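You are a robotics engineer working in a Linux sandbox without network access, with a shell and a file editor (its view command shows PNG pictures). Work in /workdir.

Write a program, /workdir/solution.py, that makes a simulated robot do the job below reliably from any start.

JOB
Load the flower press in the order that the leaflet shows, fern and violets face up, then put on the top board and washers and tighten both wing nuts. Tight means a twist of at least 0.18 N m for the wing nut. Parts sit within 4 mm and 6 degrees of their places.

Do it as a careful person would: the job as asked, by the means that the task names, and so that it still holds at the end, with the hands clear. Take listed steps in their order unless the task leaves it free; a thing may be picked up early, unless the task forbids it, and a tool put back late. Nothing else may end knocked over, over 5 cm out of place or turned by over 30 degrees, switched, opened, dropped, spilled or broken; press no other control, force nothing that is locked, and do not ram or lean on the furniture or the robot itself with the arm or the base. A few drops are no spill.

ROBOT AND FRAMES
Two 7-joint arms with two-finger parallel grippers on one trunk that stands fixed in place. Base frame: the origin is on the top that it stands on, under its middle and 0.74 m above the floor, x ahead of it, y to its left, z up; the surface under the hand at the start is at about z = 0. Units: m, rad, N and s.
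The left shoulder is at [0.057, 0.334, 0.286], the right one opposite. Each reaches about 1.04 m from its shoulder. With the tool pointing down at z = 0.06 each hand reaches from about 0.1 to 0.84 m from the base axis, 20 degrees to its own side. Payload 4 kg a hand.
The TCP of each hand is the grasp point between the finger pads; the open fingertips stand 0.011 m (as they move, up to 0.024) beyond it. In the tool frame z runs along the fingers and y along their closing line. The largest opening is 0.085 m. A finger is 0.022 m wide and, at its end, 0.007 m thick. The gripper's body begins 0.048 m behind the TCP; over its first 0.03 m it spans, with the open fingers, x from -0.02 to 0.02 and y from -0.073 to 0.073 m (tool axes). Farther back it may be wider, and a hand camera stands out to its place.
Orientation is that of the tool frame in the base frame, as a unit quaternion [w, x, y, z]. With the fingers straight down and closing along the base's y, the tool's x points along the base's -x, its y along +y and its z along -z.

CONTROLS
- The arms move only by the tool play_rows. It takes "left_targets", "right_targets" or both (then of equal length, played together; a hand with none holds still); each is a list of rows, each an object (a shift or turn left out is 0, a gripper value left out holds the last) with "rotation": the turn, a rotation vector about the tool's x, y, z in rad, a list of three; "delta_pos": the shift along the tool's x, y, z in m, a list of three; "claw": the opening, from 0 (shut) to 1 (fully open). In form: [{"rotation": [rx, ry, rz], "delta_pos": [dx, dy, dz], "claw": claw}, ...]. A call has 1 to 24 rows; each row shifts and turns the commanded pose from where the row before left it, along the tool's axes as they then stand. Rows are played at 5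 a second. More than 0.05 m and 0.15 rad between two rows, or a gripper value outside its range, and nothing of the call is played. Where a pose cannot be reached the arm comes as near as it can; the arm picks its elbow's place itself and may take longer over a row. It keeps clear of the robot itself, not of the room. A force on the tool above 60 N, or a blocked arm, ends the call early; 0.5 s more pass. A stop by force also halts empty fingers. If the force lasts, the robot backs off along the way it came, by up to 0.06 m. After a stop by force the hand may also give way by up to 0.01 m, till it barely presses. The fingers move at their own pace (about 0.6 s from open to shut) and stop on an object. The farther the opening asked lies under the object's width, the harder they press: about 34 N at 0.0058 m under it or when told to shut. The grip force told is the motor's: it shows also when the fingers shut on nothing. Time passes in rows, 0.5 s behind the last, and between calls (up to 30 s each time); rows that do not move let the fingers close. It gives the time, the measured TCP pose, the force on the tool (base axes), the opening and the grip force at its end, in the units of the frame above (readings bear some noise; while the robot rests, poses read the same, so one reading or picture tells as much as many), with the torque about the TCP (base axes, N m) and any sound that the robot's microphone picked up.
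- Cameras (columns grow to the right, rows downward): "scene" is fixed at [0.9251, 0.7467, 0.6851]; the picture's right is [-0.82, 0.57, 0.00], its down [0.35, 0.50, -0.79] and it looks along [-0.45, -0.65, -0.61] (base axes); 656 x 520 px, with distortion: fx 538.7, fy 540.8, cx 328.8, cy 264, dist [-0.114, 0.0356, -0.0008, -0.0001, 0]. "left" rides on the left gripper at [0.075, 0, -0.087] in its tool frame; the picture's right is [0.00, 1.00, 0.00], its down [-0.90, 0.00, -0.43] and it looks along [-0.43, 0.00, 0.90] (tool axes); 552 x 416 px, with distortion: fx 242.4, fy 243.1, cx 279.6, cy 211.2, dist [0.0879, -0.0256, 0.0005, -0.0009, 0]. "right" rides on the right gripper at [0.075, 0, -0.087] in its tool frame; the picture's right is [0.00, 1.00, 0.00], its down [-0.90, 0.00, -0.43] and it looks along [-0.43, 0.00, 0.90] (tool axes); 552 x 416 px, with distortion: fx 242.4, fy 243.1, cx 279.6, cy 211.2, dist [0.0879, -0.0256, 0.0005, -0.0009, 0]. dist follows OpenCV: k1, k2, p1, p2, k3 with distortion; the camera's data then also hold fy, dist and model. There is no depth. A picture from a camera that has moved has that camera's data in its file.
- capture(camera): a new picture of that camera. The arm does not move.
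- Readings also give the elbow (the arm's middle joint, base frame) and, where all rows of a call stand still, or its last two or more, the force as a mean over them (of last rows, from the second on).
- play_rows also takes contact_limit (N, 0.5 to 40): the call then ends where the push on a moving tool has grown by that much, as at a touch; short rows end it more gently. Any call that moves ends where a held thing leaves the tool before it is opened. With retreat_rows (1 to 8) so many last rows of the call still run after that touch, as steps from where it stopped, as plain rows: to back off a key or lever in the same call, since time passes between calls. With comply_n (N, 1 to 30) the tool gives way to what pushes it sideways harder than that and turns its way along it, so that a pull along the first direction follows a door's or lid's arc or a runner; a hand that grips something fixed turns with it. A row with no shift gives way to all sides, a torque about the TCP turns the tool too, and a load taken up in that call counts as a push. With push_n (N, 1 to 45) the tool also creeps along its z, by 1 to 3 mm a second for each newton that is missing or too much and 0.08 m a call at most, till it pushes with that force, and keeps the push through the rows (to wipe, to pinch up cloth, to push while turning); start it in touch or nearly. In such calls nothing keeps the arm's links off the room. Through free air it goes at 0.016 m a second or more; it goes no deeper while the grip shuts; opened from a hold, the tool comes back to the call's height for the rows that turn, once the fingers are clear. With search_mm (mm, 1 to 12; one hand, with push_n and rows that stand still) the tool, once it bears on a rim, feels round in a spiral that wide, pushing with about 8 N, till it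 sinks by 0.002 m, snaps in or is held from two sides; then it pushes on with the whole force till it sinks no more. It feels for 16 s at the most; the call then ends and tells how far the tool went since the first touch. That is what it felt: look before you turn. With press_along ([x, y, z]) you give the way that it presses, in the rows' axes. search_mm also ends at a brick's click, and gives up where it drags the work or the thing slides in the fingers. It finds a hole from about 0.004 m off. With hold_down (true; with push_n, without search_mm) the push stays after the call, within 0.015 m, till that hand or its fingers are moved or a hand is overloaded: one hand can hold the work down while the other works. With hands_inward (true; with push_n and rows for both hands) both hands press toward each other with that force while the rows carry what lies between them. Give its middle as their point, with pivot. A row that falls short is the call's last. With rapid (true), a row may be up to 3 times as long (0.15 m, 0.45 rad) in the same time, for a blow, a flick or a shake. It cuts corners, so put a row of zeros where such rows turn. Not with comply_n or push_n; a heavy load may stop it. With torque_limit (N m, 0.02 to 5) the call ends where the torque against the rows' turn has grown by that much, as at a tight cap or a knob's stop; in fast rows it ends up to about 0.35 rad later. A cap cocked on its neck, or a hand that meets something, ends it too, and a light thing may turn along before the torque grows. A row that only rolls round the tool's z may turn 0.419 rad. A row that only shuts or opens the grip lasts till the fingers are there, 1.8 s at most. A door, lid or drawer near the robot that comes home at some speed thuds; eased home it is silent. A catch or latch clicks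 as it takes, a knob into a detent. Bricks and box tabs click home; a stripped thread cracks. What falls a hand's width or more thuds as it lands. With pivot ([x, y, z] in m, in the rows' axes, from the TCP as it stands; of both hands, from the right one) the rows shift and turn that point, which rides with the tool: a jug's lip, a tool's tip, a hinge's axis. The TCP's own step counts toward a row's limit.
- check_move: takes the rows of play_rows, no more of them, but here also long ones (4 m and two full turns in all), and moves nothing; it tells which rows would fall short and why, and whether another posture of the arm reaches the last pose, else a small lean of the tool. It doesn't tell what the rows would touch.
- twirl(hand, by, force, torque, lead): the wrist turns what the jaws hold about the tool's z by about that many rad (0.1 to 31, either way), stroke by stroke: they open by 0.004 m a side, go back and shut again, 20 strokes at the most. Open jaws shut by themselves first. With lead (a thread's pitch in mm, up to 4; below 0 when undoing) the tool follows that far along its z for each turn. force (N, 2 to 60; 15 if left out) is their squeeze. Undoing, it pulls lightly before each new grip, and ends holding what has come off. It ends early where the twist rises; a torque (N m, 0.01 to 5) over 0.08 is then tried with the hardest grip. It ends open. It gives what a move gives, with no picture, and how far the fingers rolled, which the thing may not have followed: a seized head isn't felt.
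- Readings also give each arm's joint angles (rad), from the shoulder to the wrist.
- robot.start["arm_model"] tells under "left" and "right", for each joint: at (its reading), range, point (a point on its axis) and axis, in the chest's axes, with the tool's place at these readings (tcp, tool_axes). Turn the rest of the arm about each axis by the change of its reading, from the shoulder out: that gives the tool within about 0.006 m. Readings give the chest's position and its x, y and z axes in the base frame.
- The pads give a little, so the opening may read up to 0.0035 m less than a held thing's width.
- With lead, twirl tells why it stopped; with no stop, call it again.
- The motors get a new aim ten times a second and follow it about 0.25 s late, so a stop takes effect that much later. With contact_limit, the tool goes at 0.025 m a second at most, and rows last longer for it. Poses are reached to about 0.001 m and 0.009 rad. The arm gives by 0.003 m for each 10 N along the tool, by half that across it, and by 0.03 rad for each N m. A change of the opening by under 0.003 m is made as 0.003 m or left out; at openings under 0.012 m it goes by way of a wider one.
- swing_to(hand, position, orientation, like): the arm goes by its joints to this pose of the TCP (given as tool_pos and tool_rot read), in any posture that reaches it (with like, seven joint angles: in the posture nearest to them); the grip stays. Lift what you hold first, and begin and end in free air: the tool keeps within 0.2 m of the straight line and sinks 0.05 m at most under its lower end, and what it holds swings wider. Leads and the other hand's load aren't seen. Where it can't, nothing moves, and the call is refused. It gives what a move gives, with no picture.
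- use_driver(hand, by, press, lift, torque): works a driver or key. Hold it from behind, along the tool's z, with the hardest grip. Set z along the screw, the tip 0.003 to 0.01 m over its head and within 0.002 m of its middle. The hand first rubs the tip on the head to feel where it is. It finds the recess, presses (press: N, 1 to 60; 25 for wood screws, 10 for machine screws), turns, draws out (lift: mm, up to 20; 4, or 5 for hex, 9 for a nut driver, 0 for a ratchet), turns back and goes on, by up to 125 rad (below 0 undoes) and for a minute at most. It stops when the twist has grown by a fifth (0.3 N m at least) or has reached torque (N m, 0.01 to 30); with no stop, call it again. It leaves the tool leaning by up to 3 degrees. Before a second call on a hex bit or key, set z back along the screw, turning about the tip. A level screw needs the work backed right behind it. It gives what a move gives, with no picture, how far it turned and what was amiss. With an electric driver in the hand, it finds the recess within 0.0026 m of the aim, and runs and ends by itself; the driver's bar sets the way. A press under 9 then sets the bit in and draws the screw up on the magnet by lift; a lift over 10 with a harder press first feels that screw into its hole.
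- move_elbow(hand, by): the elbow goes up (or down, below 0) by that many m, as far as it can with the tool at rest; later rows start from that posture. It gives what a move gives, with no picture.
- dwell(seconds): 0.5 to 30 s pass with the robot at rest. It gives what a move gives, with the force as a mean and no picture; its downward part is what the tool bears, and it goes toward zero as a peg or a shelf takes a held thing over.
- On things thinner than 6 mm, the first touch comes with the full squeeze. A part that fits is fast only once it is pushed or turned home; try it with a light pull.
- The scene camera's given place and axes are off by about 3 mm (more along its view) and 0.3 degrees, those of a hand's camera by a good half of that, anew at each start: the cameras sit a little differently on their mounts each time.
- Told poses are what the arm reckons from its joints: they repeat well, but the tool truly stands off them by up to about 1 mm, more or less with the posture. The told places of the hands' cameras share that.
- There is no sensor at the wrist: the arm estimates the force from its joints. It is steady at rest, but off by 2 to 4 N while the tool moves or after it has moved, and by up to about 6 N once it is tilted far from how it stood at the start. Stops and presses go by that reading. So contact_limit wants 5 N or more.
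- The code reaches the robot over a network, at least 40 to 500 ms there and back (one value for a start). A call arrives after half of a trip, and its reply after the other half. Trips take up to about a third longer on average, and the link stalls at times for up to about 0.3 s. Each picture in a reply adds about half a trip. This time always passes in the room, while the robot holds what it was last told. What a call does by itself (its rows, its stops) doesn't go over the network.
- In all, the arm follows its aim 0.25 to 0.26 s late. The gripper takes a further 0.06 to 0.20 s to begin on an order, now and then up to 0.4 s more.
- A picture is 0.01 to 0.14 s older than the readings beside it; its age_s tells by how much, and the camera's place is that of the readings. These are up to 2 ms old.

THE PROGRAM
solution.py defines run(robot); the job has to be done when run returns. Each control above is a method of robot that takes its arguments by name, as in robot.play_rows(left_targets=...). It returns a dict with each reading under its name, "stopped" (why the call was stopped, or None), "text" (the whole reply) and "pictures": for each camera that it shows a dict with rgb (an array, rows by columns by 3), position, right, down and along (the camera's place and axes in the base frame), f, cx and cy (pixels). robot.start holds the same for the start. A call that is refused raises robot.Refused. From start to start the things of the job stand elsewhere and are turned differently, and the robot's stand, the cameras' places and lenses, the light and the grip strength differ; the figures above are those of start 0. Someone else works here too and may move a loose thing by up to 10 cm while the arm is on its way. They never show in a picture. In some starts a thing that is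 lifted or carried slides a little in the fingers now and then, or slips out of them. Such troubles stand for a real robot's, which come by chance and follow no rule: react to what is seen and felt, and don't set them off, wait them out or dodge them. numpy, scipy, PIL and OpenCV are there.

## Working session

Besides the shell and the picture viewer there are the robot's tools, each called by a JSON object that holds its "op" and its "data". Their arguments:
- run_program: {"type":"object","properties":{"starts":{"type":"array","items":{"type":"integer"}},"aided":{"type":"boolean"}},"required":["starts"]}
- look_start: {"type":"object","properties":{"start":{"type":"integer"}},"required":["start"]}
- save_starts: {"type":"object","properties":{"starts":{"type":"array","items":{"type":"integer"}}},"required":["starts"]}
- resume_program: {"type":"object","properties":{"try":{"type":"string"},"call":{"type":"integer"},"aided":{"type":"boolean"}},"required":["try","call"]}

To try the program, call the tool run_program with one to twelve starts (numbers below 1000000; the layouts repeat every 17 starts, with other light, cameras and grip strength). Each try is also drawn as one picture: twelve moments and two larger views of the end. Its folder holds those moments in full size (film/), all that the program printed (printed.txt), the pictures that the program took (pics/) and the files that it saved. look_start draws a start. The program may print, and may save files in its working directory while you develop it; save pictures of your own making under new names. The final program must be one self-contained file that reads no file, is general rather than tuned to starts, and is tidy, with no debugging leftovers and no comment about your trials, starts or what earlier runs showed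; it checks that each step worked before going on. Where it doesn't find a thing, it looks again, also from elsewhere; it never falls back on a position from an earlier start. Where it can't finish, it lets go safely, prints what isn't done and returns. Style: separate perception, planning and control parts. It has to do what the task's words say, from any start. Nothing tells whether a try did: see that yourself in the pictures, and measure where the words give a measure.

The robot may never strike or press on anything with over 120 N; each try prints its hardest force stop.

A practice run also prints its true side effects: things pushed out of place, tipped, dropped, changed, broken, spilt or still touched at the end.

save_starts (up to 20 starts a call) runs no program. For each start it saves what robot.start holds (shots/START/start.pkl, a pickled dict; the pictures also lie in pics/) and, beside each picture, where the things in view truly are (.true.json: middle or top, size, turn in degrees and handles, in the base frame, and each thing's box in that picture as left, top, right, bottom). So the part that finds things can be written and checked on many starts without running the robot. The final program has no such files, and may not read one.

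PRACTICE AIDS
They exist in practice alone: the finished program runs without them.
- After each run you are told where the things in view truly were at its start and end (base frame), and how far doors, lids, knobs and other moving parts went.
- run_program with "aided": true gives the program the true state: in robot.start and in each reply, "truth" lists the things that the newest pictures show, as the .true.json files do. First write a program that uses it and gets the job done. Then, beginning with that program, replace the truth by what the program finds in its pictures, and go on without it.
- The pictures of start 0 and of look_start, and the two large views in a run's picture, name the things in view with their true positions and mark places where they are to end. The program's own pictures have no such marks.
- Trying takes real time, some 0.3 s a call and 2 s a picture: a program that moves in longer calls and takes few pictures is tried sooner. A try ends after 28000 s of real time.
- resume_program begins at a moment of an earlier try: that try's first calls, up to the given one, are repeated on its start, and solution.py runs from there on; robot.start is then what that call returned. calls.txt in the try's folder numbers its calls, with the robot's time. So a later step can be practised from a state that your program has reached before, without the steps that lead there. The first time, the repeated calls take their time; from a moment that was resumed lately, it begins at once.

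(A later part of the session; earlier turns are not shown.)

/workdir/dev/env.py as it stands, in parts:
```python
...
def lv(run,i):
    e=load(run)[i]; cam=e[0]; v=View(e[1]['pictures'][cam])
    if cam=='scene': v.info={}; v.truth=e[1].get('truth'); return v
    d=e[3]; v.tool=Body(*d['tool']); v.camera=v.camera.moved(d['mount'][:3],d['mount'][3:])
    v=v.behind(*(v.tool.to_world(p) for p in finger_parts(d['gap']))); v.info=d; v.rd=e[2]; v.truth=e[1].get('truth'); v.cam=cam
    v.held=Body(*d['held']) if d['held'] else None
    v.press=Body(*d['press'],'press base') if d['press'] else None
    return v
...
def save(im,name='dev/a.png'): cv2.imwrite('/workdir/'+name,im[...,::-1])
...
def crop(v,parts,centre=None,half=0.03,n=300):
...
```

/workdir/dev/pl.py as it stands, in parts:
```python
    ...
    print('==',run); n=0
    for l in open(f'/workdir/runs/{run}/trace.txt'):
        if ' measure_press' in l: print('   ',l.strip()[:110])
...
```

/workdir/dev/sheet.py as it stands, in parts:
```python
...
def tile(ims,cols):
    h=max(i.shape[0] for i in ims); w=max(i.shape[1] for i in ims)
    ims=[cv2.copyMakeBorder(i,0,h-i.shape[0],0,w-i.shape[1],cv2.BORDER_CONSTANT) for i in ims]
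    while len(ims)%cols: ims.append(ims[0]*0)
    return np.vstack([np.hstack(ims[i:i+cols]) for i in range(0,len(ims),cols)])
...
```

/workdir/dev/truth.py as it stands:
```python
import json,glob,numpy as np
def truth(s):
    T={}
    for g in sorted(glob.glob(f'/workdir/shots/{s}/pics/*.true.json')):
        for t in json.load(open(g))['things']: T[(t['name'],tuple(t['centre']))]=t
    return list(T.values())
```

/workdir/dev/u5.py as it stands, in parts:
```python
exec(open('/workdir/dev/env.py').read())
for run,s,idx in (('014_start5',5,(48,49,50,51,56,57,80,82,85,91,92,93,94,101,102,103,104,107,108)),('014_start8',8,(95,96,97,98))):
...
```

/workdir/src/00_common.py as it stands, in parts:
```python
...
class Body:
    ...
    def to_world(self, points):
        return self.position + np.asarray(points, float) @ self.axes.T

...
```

{"op": "run_program", "data": {"starts": [3,0,2,10], "aided": true}}

```text
start 3: the program ran to its end; ended at 192 s after 147 calls; force stops 0; side effects: none; picture: runs/016_start3/film.png
truly, at the start (base frame, m): press base middle [0.45, -0.02, 0.032], turned 90.0 degrees; vent card middle [0.598, -0.289, 0.016], turned 80.0 degrees; fern blotter middle [0.431, 0.245, 0.015], turned 96.0 degrees; cover blotter middle [0.437, -0.26, 0.015], turned 80.0 degrees; vent card middle [0.356, -0.246, 0.016], turned 80.0 degrees; violet blotter middle [0.518, -0.274, 0.015], turned 80.0 degrees; cover blotter middle [0.595, 0.263, 0.015], turned 96.0 degrees; vent card middle [0.513, 0.254, 0.016], turned 96.0 degrees; top board middle [0.35, 0.237, 0.02], turned 96.0 degrees; washer middle [0.414, -0.392, 0.015], turned 80.0 degrees; washer middle [0.418, 0.379, 0.015], turned 96.0 degrees; wing nut middle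 [0.515, -0.401, 0.013], turned 78.0 degrees; wing nut middle [0.497, 0.387, 0.016], turned -174.0 degrees; right sheet rack middle [0.469, 0.276, 0.009], turned 96.0 degrees; left sheet rack middle [0.473, -0.293, 0.009], turned 80.0 degrees; flower press leaflet middle [0.17, -0.014, 0.133], turned 92.0 degrees
truly, at the end (base frame, m): press base middle [0.45, -0.02, 0.032], turned 90.0 degrees; vent card middle [0.595, -0.286, 0.016], turned 80.0 degrees; fern blotter middle [0.431, 0.245, 0.015], turned 96.0 degrees; cover blotter middle [0.433, -0.259, 0.015], turned 80.0 degrees; vent card middle [0.352, -0.245, 0.016], turned 80.0 degrees; violet blotter middle [0.516, -0.268, 0.015], turned 78.0 degrees; cover blotter middle [0.595, 0.263, 0.015], turned 96.0 degrees; vent card middle [0.513, 0.254, 0.016], turned 96.0 degrees; top board middle [0.35, 0.237, 0.02], turned 96.0 degrees; washer middle [0.411, -0.389, 0.015], turned 80.0 degrees; washer middle [0.418, 0.379, 0.015], turned 96.0 degrees; wing nut middle [0.514, -0.396, 0.012], turned 87.0 degrees; wing nut middle [0.497, 0.387, 0.016], turned -174.0 degrees; left sheet rack middle [0.467, -0.289, 0.009], turned 80.0 degrees
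T -30 the fingers did not shut ; ok -10 0.036; ok -20 0.036; ok 0 0.036; T -40 no arm can get there; 
    gs=ng(nut,layout); best=min(abs(np.degrees(g.pose[4])-want) for g in gs)
                            ~~~^^^^^^^^^^^^^^^^^^^^^^^^^^^^^^^^^^^^^^^^^^^^^
ValueError: min() iterable argument is empty

robot time 191.9 cpu 18 pics 36

start 0: the program ran to its end; ended at 102 s after 80 calls; force stops 0; side effects: none; picture: runs/016_start0/film.png
truly, at the start (base frame, m): press base middle [0.45, 0.08, 0.032], turned 90.0 degrees; vent card middle [0.584, -0.146, 0.016], turned 92.0 degrees; fern blotter middle [0.439, 0.335, 0.015], turned 97.0 degrees; cover blotter middle [0.42, -0.152, 0.015], turned 92.0 degrees; vent card middle [0.338, -0.156, 0.016], turned 92.0 degrees; violet blotter middle [0.502, -0.149, 0.015], turned 92.0 degrees; cover blotter middle [0.601, 0.356, 0.015], turned 97.0 degrees; vent card middle [0.52, 0.345, 0.016], turned 97.0 degrees; top board middle [0.357, 0.324, 0.02], turned 97.0 degrees; washer middle [0.426, -0.286, 0.015], turned 92.0 degrees; washer middle [0.422, 0.468, 0.015], turned 97.0 degrees; wing nut middle [0.496, -0.302, 0.013], turned 64.0 degrees; wing nut middle [0.502, 0.478, 0.016], turned -173.0 degrees; left sheet rack middle [0.462, -0.177, 0.009], turned 92.0 degrees; right sheet rack middle [0.476, 0.366, 0.009], turned 97.0 degrees; flower press leaflet middle [0.175, -0.016, 0.133], turned 92.0 degrees
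truly, at the end (base frame, m): press base middle [0.45, 0.08, 0.032], turned 90.0 degrees; vent card middle [0.583, -0.128, 0.016], turned 93.0 degrees; fern blotter middle [0.439, 0.335, 0.015], turned 97.0 degrees; cover blotter middle [0.419, -0.138, 0.015], turned 93.0 degrees; vent card middle [0.336, -0.142, 0.016], turned 93.0 degrees; violet blotter middle [0.501, -0.134, 0.015], turned 93.0 degrees; cover blotter middle [0.601, 0.356, 0.015], turned 97.0 degrees; vent card middle [0.52, 0.345, 0.016], turned 97.0 degrees; top board middle [0.357, 0.324, 0.02], turned 97.0 degrees; washer middle [0.425, -0.269, 0.015], turned 84.0 degrees; washer middle [0.422, 0.468, 0.015], turned 97.0 degrees; wing nut middle [0.471, -0.313, 0.007], turned 117.0 degrees; wing nut middle [0.502, 0.478, 0.016], turned -173.0 degrees; left sheet rack middle [0.46, -0.16, 0.009], turned 93.0 degrees; flower press leaflet middle [0.175, -0.016, 0.133], turned 92.0 degrees
T -30 the fingers did not shut ; T -10 the fingers did not shut ; 
    gs=ng(nut,layout); best=min(abs(np.degrees(g.pose[4])-want) for g in gs)
                            ~~~^^^^^^^^^^^^^^^^^^^^^^^^^^^^^^^^^^^^^^^^^^^^^
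ValueError: min() iterable argument is empty

robot time 101.4 cpu 10 pics 19

start 2: the program ran to its end; ended at 161 s after 130 calls; force stops 0; side effects: none; picture: runs/016_start2/film.png
truly, at the start (base frame, m): press base middle [0.403, 0.021, 0.032], turned 135.0 degrees; vent card middle [0.671, -0.053, 0.016], turned 132.0 degrees; fern blotter middle [0.225, 0.178, 0.015], turned 135.0 degrees; cover blotter middle [0.549, -0.163, 0.015], turned 132.0 degrees; vent card middle [0.488, -0.217, 0.016], turned 132.0 degrees; violet blotter middle [0.61, -0.108, 0.015], turned 132.0 degrees; cover blotter middle [0.34, 0.295, 0.015], turned 135.0 degrees; vent card middle [0.282, 0.236, 0.016], turned 135.0 degrees; top board middle [0.167, 0.119, 0.02], turned 135.0 degrees; washer middle [0.639, -0.261, 0.015], turned 132.0 degrees; washer middle [0.13, 0.272, 0.015], turned 135.0 degrees; wing nut middle [0.703, -0.243, 0.007], turned -84.0 degrees; wing nut middle [0.026, 0.235, 0.007], turned -76.0 degrees; flower press leaflet middle [0.259, -0.231, 0.133], turned 133.0 degrees; left sheet rack middle [0.597, -0.154, 0.009], turned 132.0 degrees; right sheet rack middle [0.235, 0.225, 0.009], turned 135.0 degrees
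truly, at the end (base frame, m): press base middle [0.403, 0.021, 0.032], turned 135.0 degrees; vent card middle [0.67, -0.051, 0.016], turned 132.0 degrees; fern blotter middle [0.225, 0.178, 0.015], turned 135.0 degrees; cover blotter middle [0.549, -0.161, 0.015], turned 132.0 degrees; vent card middle [0.488, -0.216, 0.016], turned 132.0 degrees; violet blotter middle [0.609, -0.106, 0.015], turned 132.0 degrees; cover blotter middle [0.34, 0.295, 0.015], turned 135.0 degrees; vent card middle [0.282, 0.236, 0.016], turned 135.0 degrees; top board middle [0.167, 0.119, 0.02], turned 135.0 degrees; washer middle [0.639, -0.26, 0.015], turned 132.0 degrees; washer middle [0.13, 0.272, 0.015], turned 135.0 degrees; wing nut middle [0.712, -0.233, 0.007], turned -91.0 degrees; wing nut middle [0.026, 0.235, 0.007], turned -76.0 degrees; left sheet rack middle [0.596, -0.153, 0.009], turned 132.0 degrees; moisture meter middle [-0.013, 0.719, 0.17], turned -45.0 degrees; copper watering jug middle [0.093, 0.915, 0.223], turned 155.0 degrees
T -30 no arm can get there; T -10 the fingers did not shut ; T -20 the fingers did not shut ; T 0 the fingers did not shut ; T -40 no arm can get there; T -30 no arm can get there; 
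    gs=ng(nut,layout); best=min(abs(np.degrees(g.pose[4])-want) for g in gs)
                            ~~~^^^^^^^^^^^^^^^^^^^^^^^^^^^^^^^^^^^^^^^^^^^^^
ValueError: min() iterable argument is empty

robot time 160.4 cpu 20 pics 35

start 10: the program ran to its end; ended at 139 s after 97 calls; force stops 0; side effects: none; picture: runs/016_start10/film.png
truly, at the start (base frame, m): press base middle [0.445, 0.021, 0.032], turned 45.0 degrees; vent card middle [0.374, -0.245, 0.016], turned 45.0 degrees; fern blotter middle [0.603, 0.178, 0.015], turned 47.0 degrees; cover blotter middle [0.258, -0.129, 0.015], turned 45.0 degrees; vent card middle [0.2, -0.071, 0.016], turned 45.0 degrees; violet blotter middle [0.316, -0.187, 0.015], turned 45.0 degrees; cover blotter middle [0.722, 0.065, 0.015], turned 47.0 degrees; vent card middle [0.662, 0.122, 0.016], turned 47.0 degrees; top board middle [0.543, 0.234, 0.02], turned 47.0 degrees; washer middle [0.164, -0.225, 0.015], turned 45.0 degrees; washer middle [0.695, 0.275, 0.015], turned 47.0 degrees; wing nut middle [0.175, -0.288, 0.007], turned -41.0 degrees; wing nut middle [0.679, 0.305, 0.013], turned 38.0 degrees; flower press leaflet middle [0.249, 0.214, 0.133], turned 47.0 degrees; left sheet rack middle [0.269, -0.177, 0.009], turned 45.0 degrees; right sheet rack middle [0.65, 0.169, 0.009], turned 47.0 degrees
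truly, at the end (base frame, m): press base middle [0.445, 0.021, 0.032], turned 45.0 degrees; vent card middle [0.374, -0.245, 0.016], turned 45.0 degrees; fern blotter middle [0.603, 0.178, 0.015], turned 47.0 degrees; cover blotter middle [0.258, -0.129, 0.015], turned 45.0 degrees; vent card middle [0.2, -0.071, 0.016], turned 45.0 degrees; violet blotter middle [0.316, -0.187, 0.015], turned 45.0 degrees; cover blotter middle [0.722, 0.065, 0.015], turned 47.0 degrees; vent card middle [0.662, 0.122, 0.016], turned 47.0 degrees; top board middle [0.543, 0.234, 0.02], turned 47.0 degrees; washer middle [0.164, -0.225, 0.015], turned 45.0 degrees; washer middle [0.695, 0.275, 0.015], turned 47.0 degrees; wing nut middle [0.163, -0.303, 0.007], turned 3.0 degrees; wing nut middle [0.679, 0.305, 0.013], turned 38.0 degrees; left sheet rack middle [0.269, -0.177, 0.009], turned 45.0 degrees
T -30 the wing nut slipped out ; T -10 no arm can get there; T -20 no arm can get there; T 0 no arm can get there; T -40 no arm can get there; T -30 no arm can get there; T -10 no arm can get there; T -20 no arm can get there; robot time 138.6 cpu 19 pics 27
```

```bash
cd /workdir && for s in 3 0 2 10; do echo "== $s"; grep -E "###|before|shut|after|lower|measure_brass|slipped" runs/016_start$s/trace.txt | sed 's/measure_brass.*->/mb/; s/right //; s/left //' | cut -c1-170 | head -48; done
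cat > dev/u6.py <<'E'
exec(open('/workdir/dev/env.py').read())
import re
ims=[]
for run in sys.argv[1:]:
    for l in open(f'/workdir/runs/{run}/trace.txt'):
        m=re.search(r'(before|after) V(\d+)',l)
        if m:
            v=lv(run,int(m[2])); im=crop(v,[],v.tool.to_world([0,0,0.018]),0.036,240); cv2.putText(im,run[-7:]+' '+m[1]+m[2],(3,14),0,0.45,(255,255,0)); ims.append(im)
save(tile(ims,6))
E
python3 dev/u6.py 016_start3 016_start0 016_start2 016_start10
```

```text
== 3
  53.9 ### want -30
  59.3 mb <wing nut [ 506.9 -398.9   13.6] y77.1 t93.7 s0.91> 
  64.8 mb <wing nut [ 508.3 -399.3   13. ] y76.5 t86.3 s0.88> 
  70.1 lower [ 529.1 -404.3   34.6][166.5 -30.   -0. ] -> 0.0003 err [-0.2 -0.4  0.3][ 0.1 -0.   0.1] F[-1.6, -0.7, 2.3]
  72.2 lower [ 529.1 -404.3   26.3][166.5 -30.   -0. ] -> 0.0026 err [-0.1 -0.3  2.6][-0.   0.1  0.1] F[-3.9, -0.4, 6.9]
  76.8   before V11 [ 528.9 -404.8   29.8][-193.7  -29.9    0. ] 0.0472 [-1.3, -0.5, 1.8]
  78.4   shut [ 529.4 -404.1   31.6][-193.6  -30.1   -0.3] 0.0232 42.7 [-1.4, 0.3, 2.4]
  79.5   after V12 [ 529.3 -404.    31.6][-193.6  -30.1   -0.3] 0.0232 43.0 [-1.5, 0.2, 2.5] [([0.512, -0.394, 0.015], 90.0, 115)]
  82.3 !! close_on Grasp([ 529.1 -404.3   31.6][166.5 -30.   -0. ] feel=True c0) Trouble the fingers did not shut on it squarely
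  82.3 !! lift  Trouble the fingers did not shut on it squarely
  84.0 ### want -10
  88.5 mb <wing nut [ 506.7 -394.8   16.1] y88.1 t110.6 s0.89> 
  94.0 mb <wing nut [ 506.8 -395.1   16.5] y88.1 t114.2 s0.90> 
  99.2 lower [ 516.5 -395.3   33.8][178.1 -10.   -0. ] -> -0.0006 err [-0.7 -0.1 -0.6][-0.1 -0.1 -0.1] F[0.1, 0.7, 2.4]
 101.5 lower [ 516.5 -395.3   25.2][178.1 -10.   -0. ] -> 0.0029 err [ 0.  -0.2  2.9][-0.1  0.  -0.1] F[-1.4, 0.5, 3.6]
 104.3   before V17 [ 516.5 -395.3   29.9][-181.6  -10.    -0. ] 0.0477 [-0.2, -0.2, 2.8]
 106.7   shut [ 516.3 -395.3   29.9][-181.7  -10.    -0. ] 0.036 43.0 [-0.1, -0.4, 2.7]
 107.8   after V18 [ 516.3 -395.2   30. ][-181.6  -10.1   -0. ] 0.036 42.7 [-0.1, -0.5, 2.7] [([0.514, -0.395, 0.012], 88.0, 117)]
 114.6 lower [ 516.5 -395.3   29.8][178.1 -10.   -0. ] -> 0.0004 err [-0.5 -0.6  0.4][-0.1 -0.1  0. ] F[-0.2, 0.7, 3.5]
 118.5 ### want -20
 122.8 mb <wing nut [ 506.7 -396.2   16.2] y87.7 t111.3 s0.89> 
 127.5 mb <wing nut [ 507.7 -396.2   16.5] y88.0 t114.0 s0.91> 
 134.7 lower [ 521.4 -396.8   34.6][178. -20.  -0.] -> -0.0003 err [ 0.3 -0.  -0.3][-0.2 -0.2 -0. ] F[-1.1, -0.3, 2.5]
 136.9 lower [ 521.4 -396.8   26.2][178. -20.  -0.] -> 0.0026 err [ 0.8 -0.2  2.6][-0.2 -0.2 -0. ] F[-2.2, 0.2, 6.7]
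 139.6   before V24 [ 521.4 -397.    29.7][-181.8  -20.2   -0.1] 0.0467 [-1.0, 1.1, 1.0]
 141.7   shut [ 521.1 -396.7   30.5][-181.8  -19.7    0.1] 0.036 43.0 [-1.3, 0.0, 0.6]
 142.8   after V25 [ 521.2 -396.6   30.6][-181.8  -19.7    0.1] 0.036 42.9 [-1.2, -0.1, 0.6] [([0.514, -0.396, 0.012], 87.0, 117)]
 149.6 lower [ 521.4 -396.8   30.6][178. -20.  -0.] -> 0.0001 err [-0.4  0.4  0.1][0.2 0.3 0.1] F[0.5, 0.6, 5.5]
 152.9 ### want 0
 157.2 mb <wing nut [ 506.4 -396.    16.2] y86.2 t111.9 s0.90> 
 163.8 lower [ 519.8 -396.4   32.2][176.2  -0.   -0. ] -> 0.0000 err [0.1 0.  0. ][ 0.3  0.1 -0.2] F[1.4, 1.3, 2.6]
 166.4 lower [ 519.8 -396.4   23.7][176.2  -0.   -0. ] -> 0.0031 err [-0.3 -0.3  3.1][ 0.3  0.1 -0.1] F[0.9, 0.9, 3.3]
 169.3   before V29 [ 520.  -396.5   28.4][-184.1   -0.2    0.1] 0.0467 [0.0, 0.1, 3.9]
 171.0   shut [ 519.9 -396.6   28.4][-184.1   -0.2    0.1] 0.036 42.7 [0.5, -0.8, 4.1]
 172.1   after V30 [ 519.9 -396.6   28.4][-184.1   -0.2    0.1] 0.036 42.9 [0.5, -0.7, 4.1] [([0.513, -0.396, 0.012], 86.0, 117)]
 178.7 lower [ 519.8 -396.4   28.2][176.2  -0.   -0. ] -> 0.0002 err [ 0.2 -0.   0.2][0.3 0.3 0. ] F[1.0, 1.3, 5.0]
 182.7 ### want -40
 186.3 mb <wing nut [ 506.2 -396.3   15.7] y85.0 t108.3 s0.90> 
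 188.7 ### want -30
 191.9 mb <wing nut [ 504.9 -395.6   11.5] y85.7 t105.8 s0.90> 
== 0
  48.9 ### want -30
  57.4 mb <wing nut [ 488.8 -297.6   13.6] y63.5 t93.4 s0.92> 
  63.6 mb <wing nut [ 489.8 -299.1   13. ] y67.8 t87.1 s0.86> 
  68.0 lower [ 508.5 -306.7   34.6][157.8 -30.   -0. ] -> -0.0003 err [ 0.1  0.6 -0.3][ 0.1  0.3 -0.1] F[-0.9, -2.3, 0.7]
  70.0 lower [ 508.5 -306.7   26.3][157.8 -30.   -0. ] -> 0.0029 err [0.5 0.2 2.9][0.1 0.2 0.1] F[-1.7, -2.1, 5.0]
  73.3   before V11 [ 508.7 -306.5   30.6][-202.1  -30.2    0. ] 0.0472 [-0.5, -1.2, 0.3]
  75.2   shut [ 509.  -306.9   31.7][-202.4  -30.1    0.2] 0.0 23.6 [-0.7, -2.5, 2.4]
  76.2   after V12 [ 508.8 -307.    31.6][-202.4  -30.1    0.2] 0.0 24.4 [-0.6, -2.6, 2.6] [([0.44, -0.307, 0.01], 115.0, 132)]
  78.7 !! close_on Grasp([ 508.5 -306.7   31.6][157.8 -30.   -0. ] feel=True c1) Trouble the fingers did not shut on it squarely
  78.7 !! lift  Trouble the fingers did not shut on it squarely
  80.2 ### want -10
  83.6 mb <wing nut [ 460.4 -303.7    7.1] y-86.2 t91.5 s0.91> 
  88.0 lower [ 439.7 -307.5   31.6][-174.5   -9.9    9.9] -> 0.0005 err [-0.2 -0.4  0.5][-0.1 -0.   0.1] F[-1.1, -2.2, 4.2]
  89.8 lower [ 439.7 -307.5   23.1][-174.5   -9.9    9.9] -> 0.0075 err [ 0.8 -1.4  7.5][0.1 0.1 0.3] F[-0.2, -2.7, 3.4]
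  92.2   before V15 [ 440.4 -307.9   31.5][-174.4  -10.     9.7] 0.0472 [-1.1, -0.3, 3.8]
  93.5   shut [ 439.8 -307.4   31.5][-174.4  -10.     9.8] 0.0 27.5 [-0.9, -0.6, 2.6]
  94.5   after V16 [ 440.  -307.5   31.5][-174.4  -10.     9.8] 0.0 27.2 [-0.8, -0.6, 2.4] [([0.471, -0.313, 0.007], 117.0, 90)]
  96.9 !! close_on Grasp([ 439.7 -307.5   28.6][-174.5   -9.9    9.9] feel=True c172) Trouble the fingers did not shut on it squarely
  96.9 !! lift  Trouble the fingers did not shut on it squarely
  97.7 ### want -20
 101.4 mb <wing nut [ 480.5 -307.8    5.6] y-63.1 t88.6 s0.91> 
== 2
  48.0 ### want -30
  52.1 mb <wing nut [ 711.9 -241.6    7.7] y-83.9 t88.8 s0.89> 
  53.9 ### want -10
  56.5 mb <wing nut [ 712.1 -241.4    7. ] y-84.2 t88.3 s0.89> 
  63.7 mb <wing nut [ 710.2 -243.2   10.6] y-82.9 t99.5 s0.90> 
  68.2 lower [ 701.2 -246.2   32. ][  5.3  -9.8 -10.9] -> -0.0010 err [-0.2  0.3 -1. ][ 0.1  0.2 -0. ] F[-0.1, -1.2, 0.3]
  70.6 lower [ 701.2 -246.2   23.5][  5.3  -9.8 -10.9] -> 0.0044 err [0.7 0.  4.4][-0.   0.2  0.3] F[-0.7, -1.2, 1.8]
  73.7   before V13 [ 700.4 -246.6   29.2][  5.2  -9.9 -11.2] 0.0473 [0.1, 0.1, 1.5]
  75.5   shut [ 702.7 -247.5   35.1][  5.  -10.3 -11.1] 0.0 13.4 [-2.2, -1.3, 9.1]
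  76.4   after V14 [ 702.6 -247.5   35. ][  5.  -10.3 -11.1] 0.0 13.0 [-2.1, -1.2, 9.0] [([0.707, -0.24, 0.007], -66.0, 90)]
  79.8 !! close_on Grasp([ 701.2 -246.2   29. ][  5.3  -9.8 -10.9] feel=True c123) Trouble the fingers did not shut on it squarely
  79.8 !! lift  Trouble the fingers did not shut on it squarely
  80.7 ### want -20
  85.7 mb <wing nut [ 714.7 -235.9    7.9] y-65.2 t90.5 s0.89> 
  98.4 mb <wing nut [ 713.2 -237.3    9.7] y-61.2 t92.5 s0.86> 
 102.9 lower [ 704.3 -246.5   34.3][ 23.4 -19.3 -16. ] -> 0.0005 err [ 0.4 -0.   0.5][0.3 0.3 0.1] F[0.7, 0.4, 1.6]
 105.1 lower [ 704.3 -246.5   25.8][ 23.4 -19.3 -16. ] -> 0.0038 err [ 1.2 -1.3  3.8][0.2 0.1 0.5] F[0.1, -0.1, 7.2]
 108.2   before V19 [ 704.  -246.2   30.8][-336.8  -19.4  -16.1] 0.0476 [-0.6, 0.5, 2.3]
 109.6   shut [ 704.5 -246.1   32.7][-336.4  -19.3  -15.9] 0.0 18.2 [-2.0, -1.1, 6.0]
 110.6   after V20 [ 704.8 -246.5   32.4][-336.4  -19.3  -15.9] 0.0 18.8 [-1.6, -1.6, 5.6] [([0.711, -0.232, 0.007], -92.0, 90)]
 113.2 !! close_on Grasp([ 704.3 -246.5   31.3][ 23.4 -19.3 -16. ] feel=True c64) Trouble the fingers did not shut on it squarely
 113.2 !! lift  Trouble the fingers did not shut on it squarely
 113.9 ### want 0
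 117.9 mb <wing nut [ 720.5 -233.3    9.2] y-97.0 t92.8 s0.90> 
 124.4 mb <wing nut [ 721.7 -232.5   10.4] y-95.4 t89.1 s0.89> 
 129.2 lower [ 707.  -233.5   30.1][174.6   0.    9.7] -> -0.0001 err [-0.4 -0.1 -0.1][ 0.3 -0.1  0. ] F[-0.2, -0.8, 1.1]
 131.3 lower [ 707.  -233.5   21.6][174.6   0.    9.7] -> 0.0042 err [-0.1 -0.   4.2][-0.3 -0.  -0.1] F[-1.8, -0.8, 5.3]
 133.6   before V25 [ 707.3 -232.9   26.9][-185.2   -0.1    9.8] 0.0473 [-0.6, -0.6, 0.0]
 134.9   shut [ 708.7 -232.4   32.9][-185.2    0.6    9.9] 0.0239 22.7 [-2.2, -0.2, 5.4]
 135.8   after V26 [ 708.8 -232.2   33. ][-185.2    0.6    9.9] 0.0239 22.8 [-2.1, -0.2, 5.4] [([0.712, -0.233, 0.009], -94.0, 90)]
 138.5 !! close_on Grasp([ 707.  -233.5   27.1][174.6   0.    9.7] feel=True c109) Trouble the fingers did not shut on it squarely
 138.5 !! lift  Trouble the fingers did not shut on it squarely
 139.3 ### want -40
 143.5 mb <wing nut [ 721.4 -232.8    7. ] y-90.8 t88.0 s0.89> 
 145.4 ### want -30
 148.1 mb <wing nut [ 721.4 -233.     7. ] y-91.3 t88.5 s0.88> 
 150.1 ### want -10
 152.7 mb <wing nut [ 721.7 -233.     7. ] y-90.9 t88.4 s0.87> 
 160.4 mb <wing nut [ 721.6 -233.7    7.6] y-89.2 t100.6 s0.90> 
== 10
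  55.5 ### want -30
  65.6 mb <wing nut [ 181.3 -279.5    7.2] y-42.2 t91.1 s0.89> 
  77.9 mb <wing nut [ 181.8 -279.     7. ] y-41.3 t86.3 s0.93> 
  83.1 lower [ 176.9 -284.7   28.6][-131.3  -30.    -0. ] -> -0.0006 err [ 0.5  0.3 -0.6][-0.   0.1 -0.1] F[0.8, 0.1, 2.0]
  85.2 lower [ 176.9 -284.7   20.3][-131.3  -30.    -0. ] -> 0.0042 err [ 0.4 -0.2  4.2][-0. -0. -0.] F[-0.6, 1.7, 8.2]
  87.7   before V11 [ 176.4 -284.9   25.5][229.2 -30.    0.1] 0.0472 [0.2, 0.3, 1.2]
  89.5   shut [ 176.4 -284.7   25.9][228.9 -30.1  -0.1] 0.036 24.7 [0.0, 0.5, 2.0]
  90.6   after V12 [ 176.4 -284.8   26.1][228.9 -30.1  -0.1] 0.036 24.8 [0.0, 0.4, 1.9] [([0.175, -0.288, 0.007], -42.0, 90)]
  92.0 !! lift  Trouble the wing nut slipped out of the hand
  93.0 ### want -10
  97.0 mb <wing nut [ 163.1 -292.2    7. ] y3.2 t88.8 s0.92> 
 101.7 ### want -20
 106.5 mb <wing nut [ 163.1 -291.6    7. ] y2.8 t89.8 s0.90> 
 109.3 ### want 0
 114.7 mb <wing nut [ 162.7 -290.5    7. ] y3.9 t84.9 s0.91> 
 117.2 ### want -40
 120.1 mb <wing nut [ 162.6 -290.9    7. ] y4.5 t84.9 s0.91> 
 122.3 ### want -30
 125.4 mb <wing nut [ 162.6 -290.5    7. ] y4.4 t84.2 s0.92> 
 127.6 ### want -10
 130.8 mb <wing nut [ 162.7 -290.8    7. ] y3.8 t86.5 s0.91> 
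 133.2 ### want -20
 136.3 mb <wing nut [ 162.9 -290.5    7. ] y3.4 t84.8 s0.91> 
```

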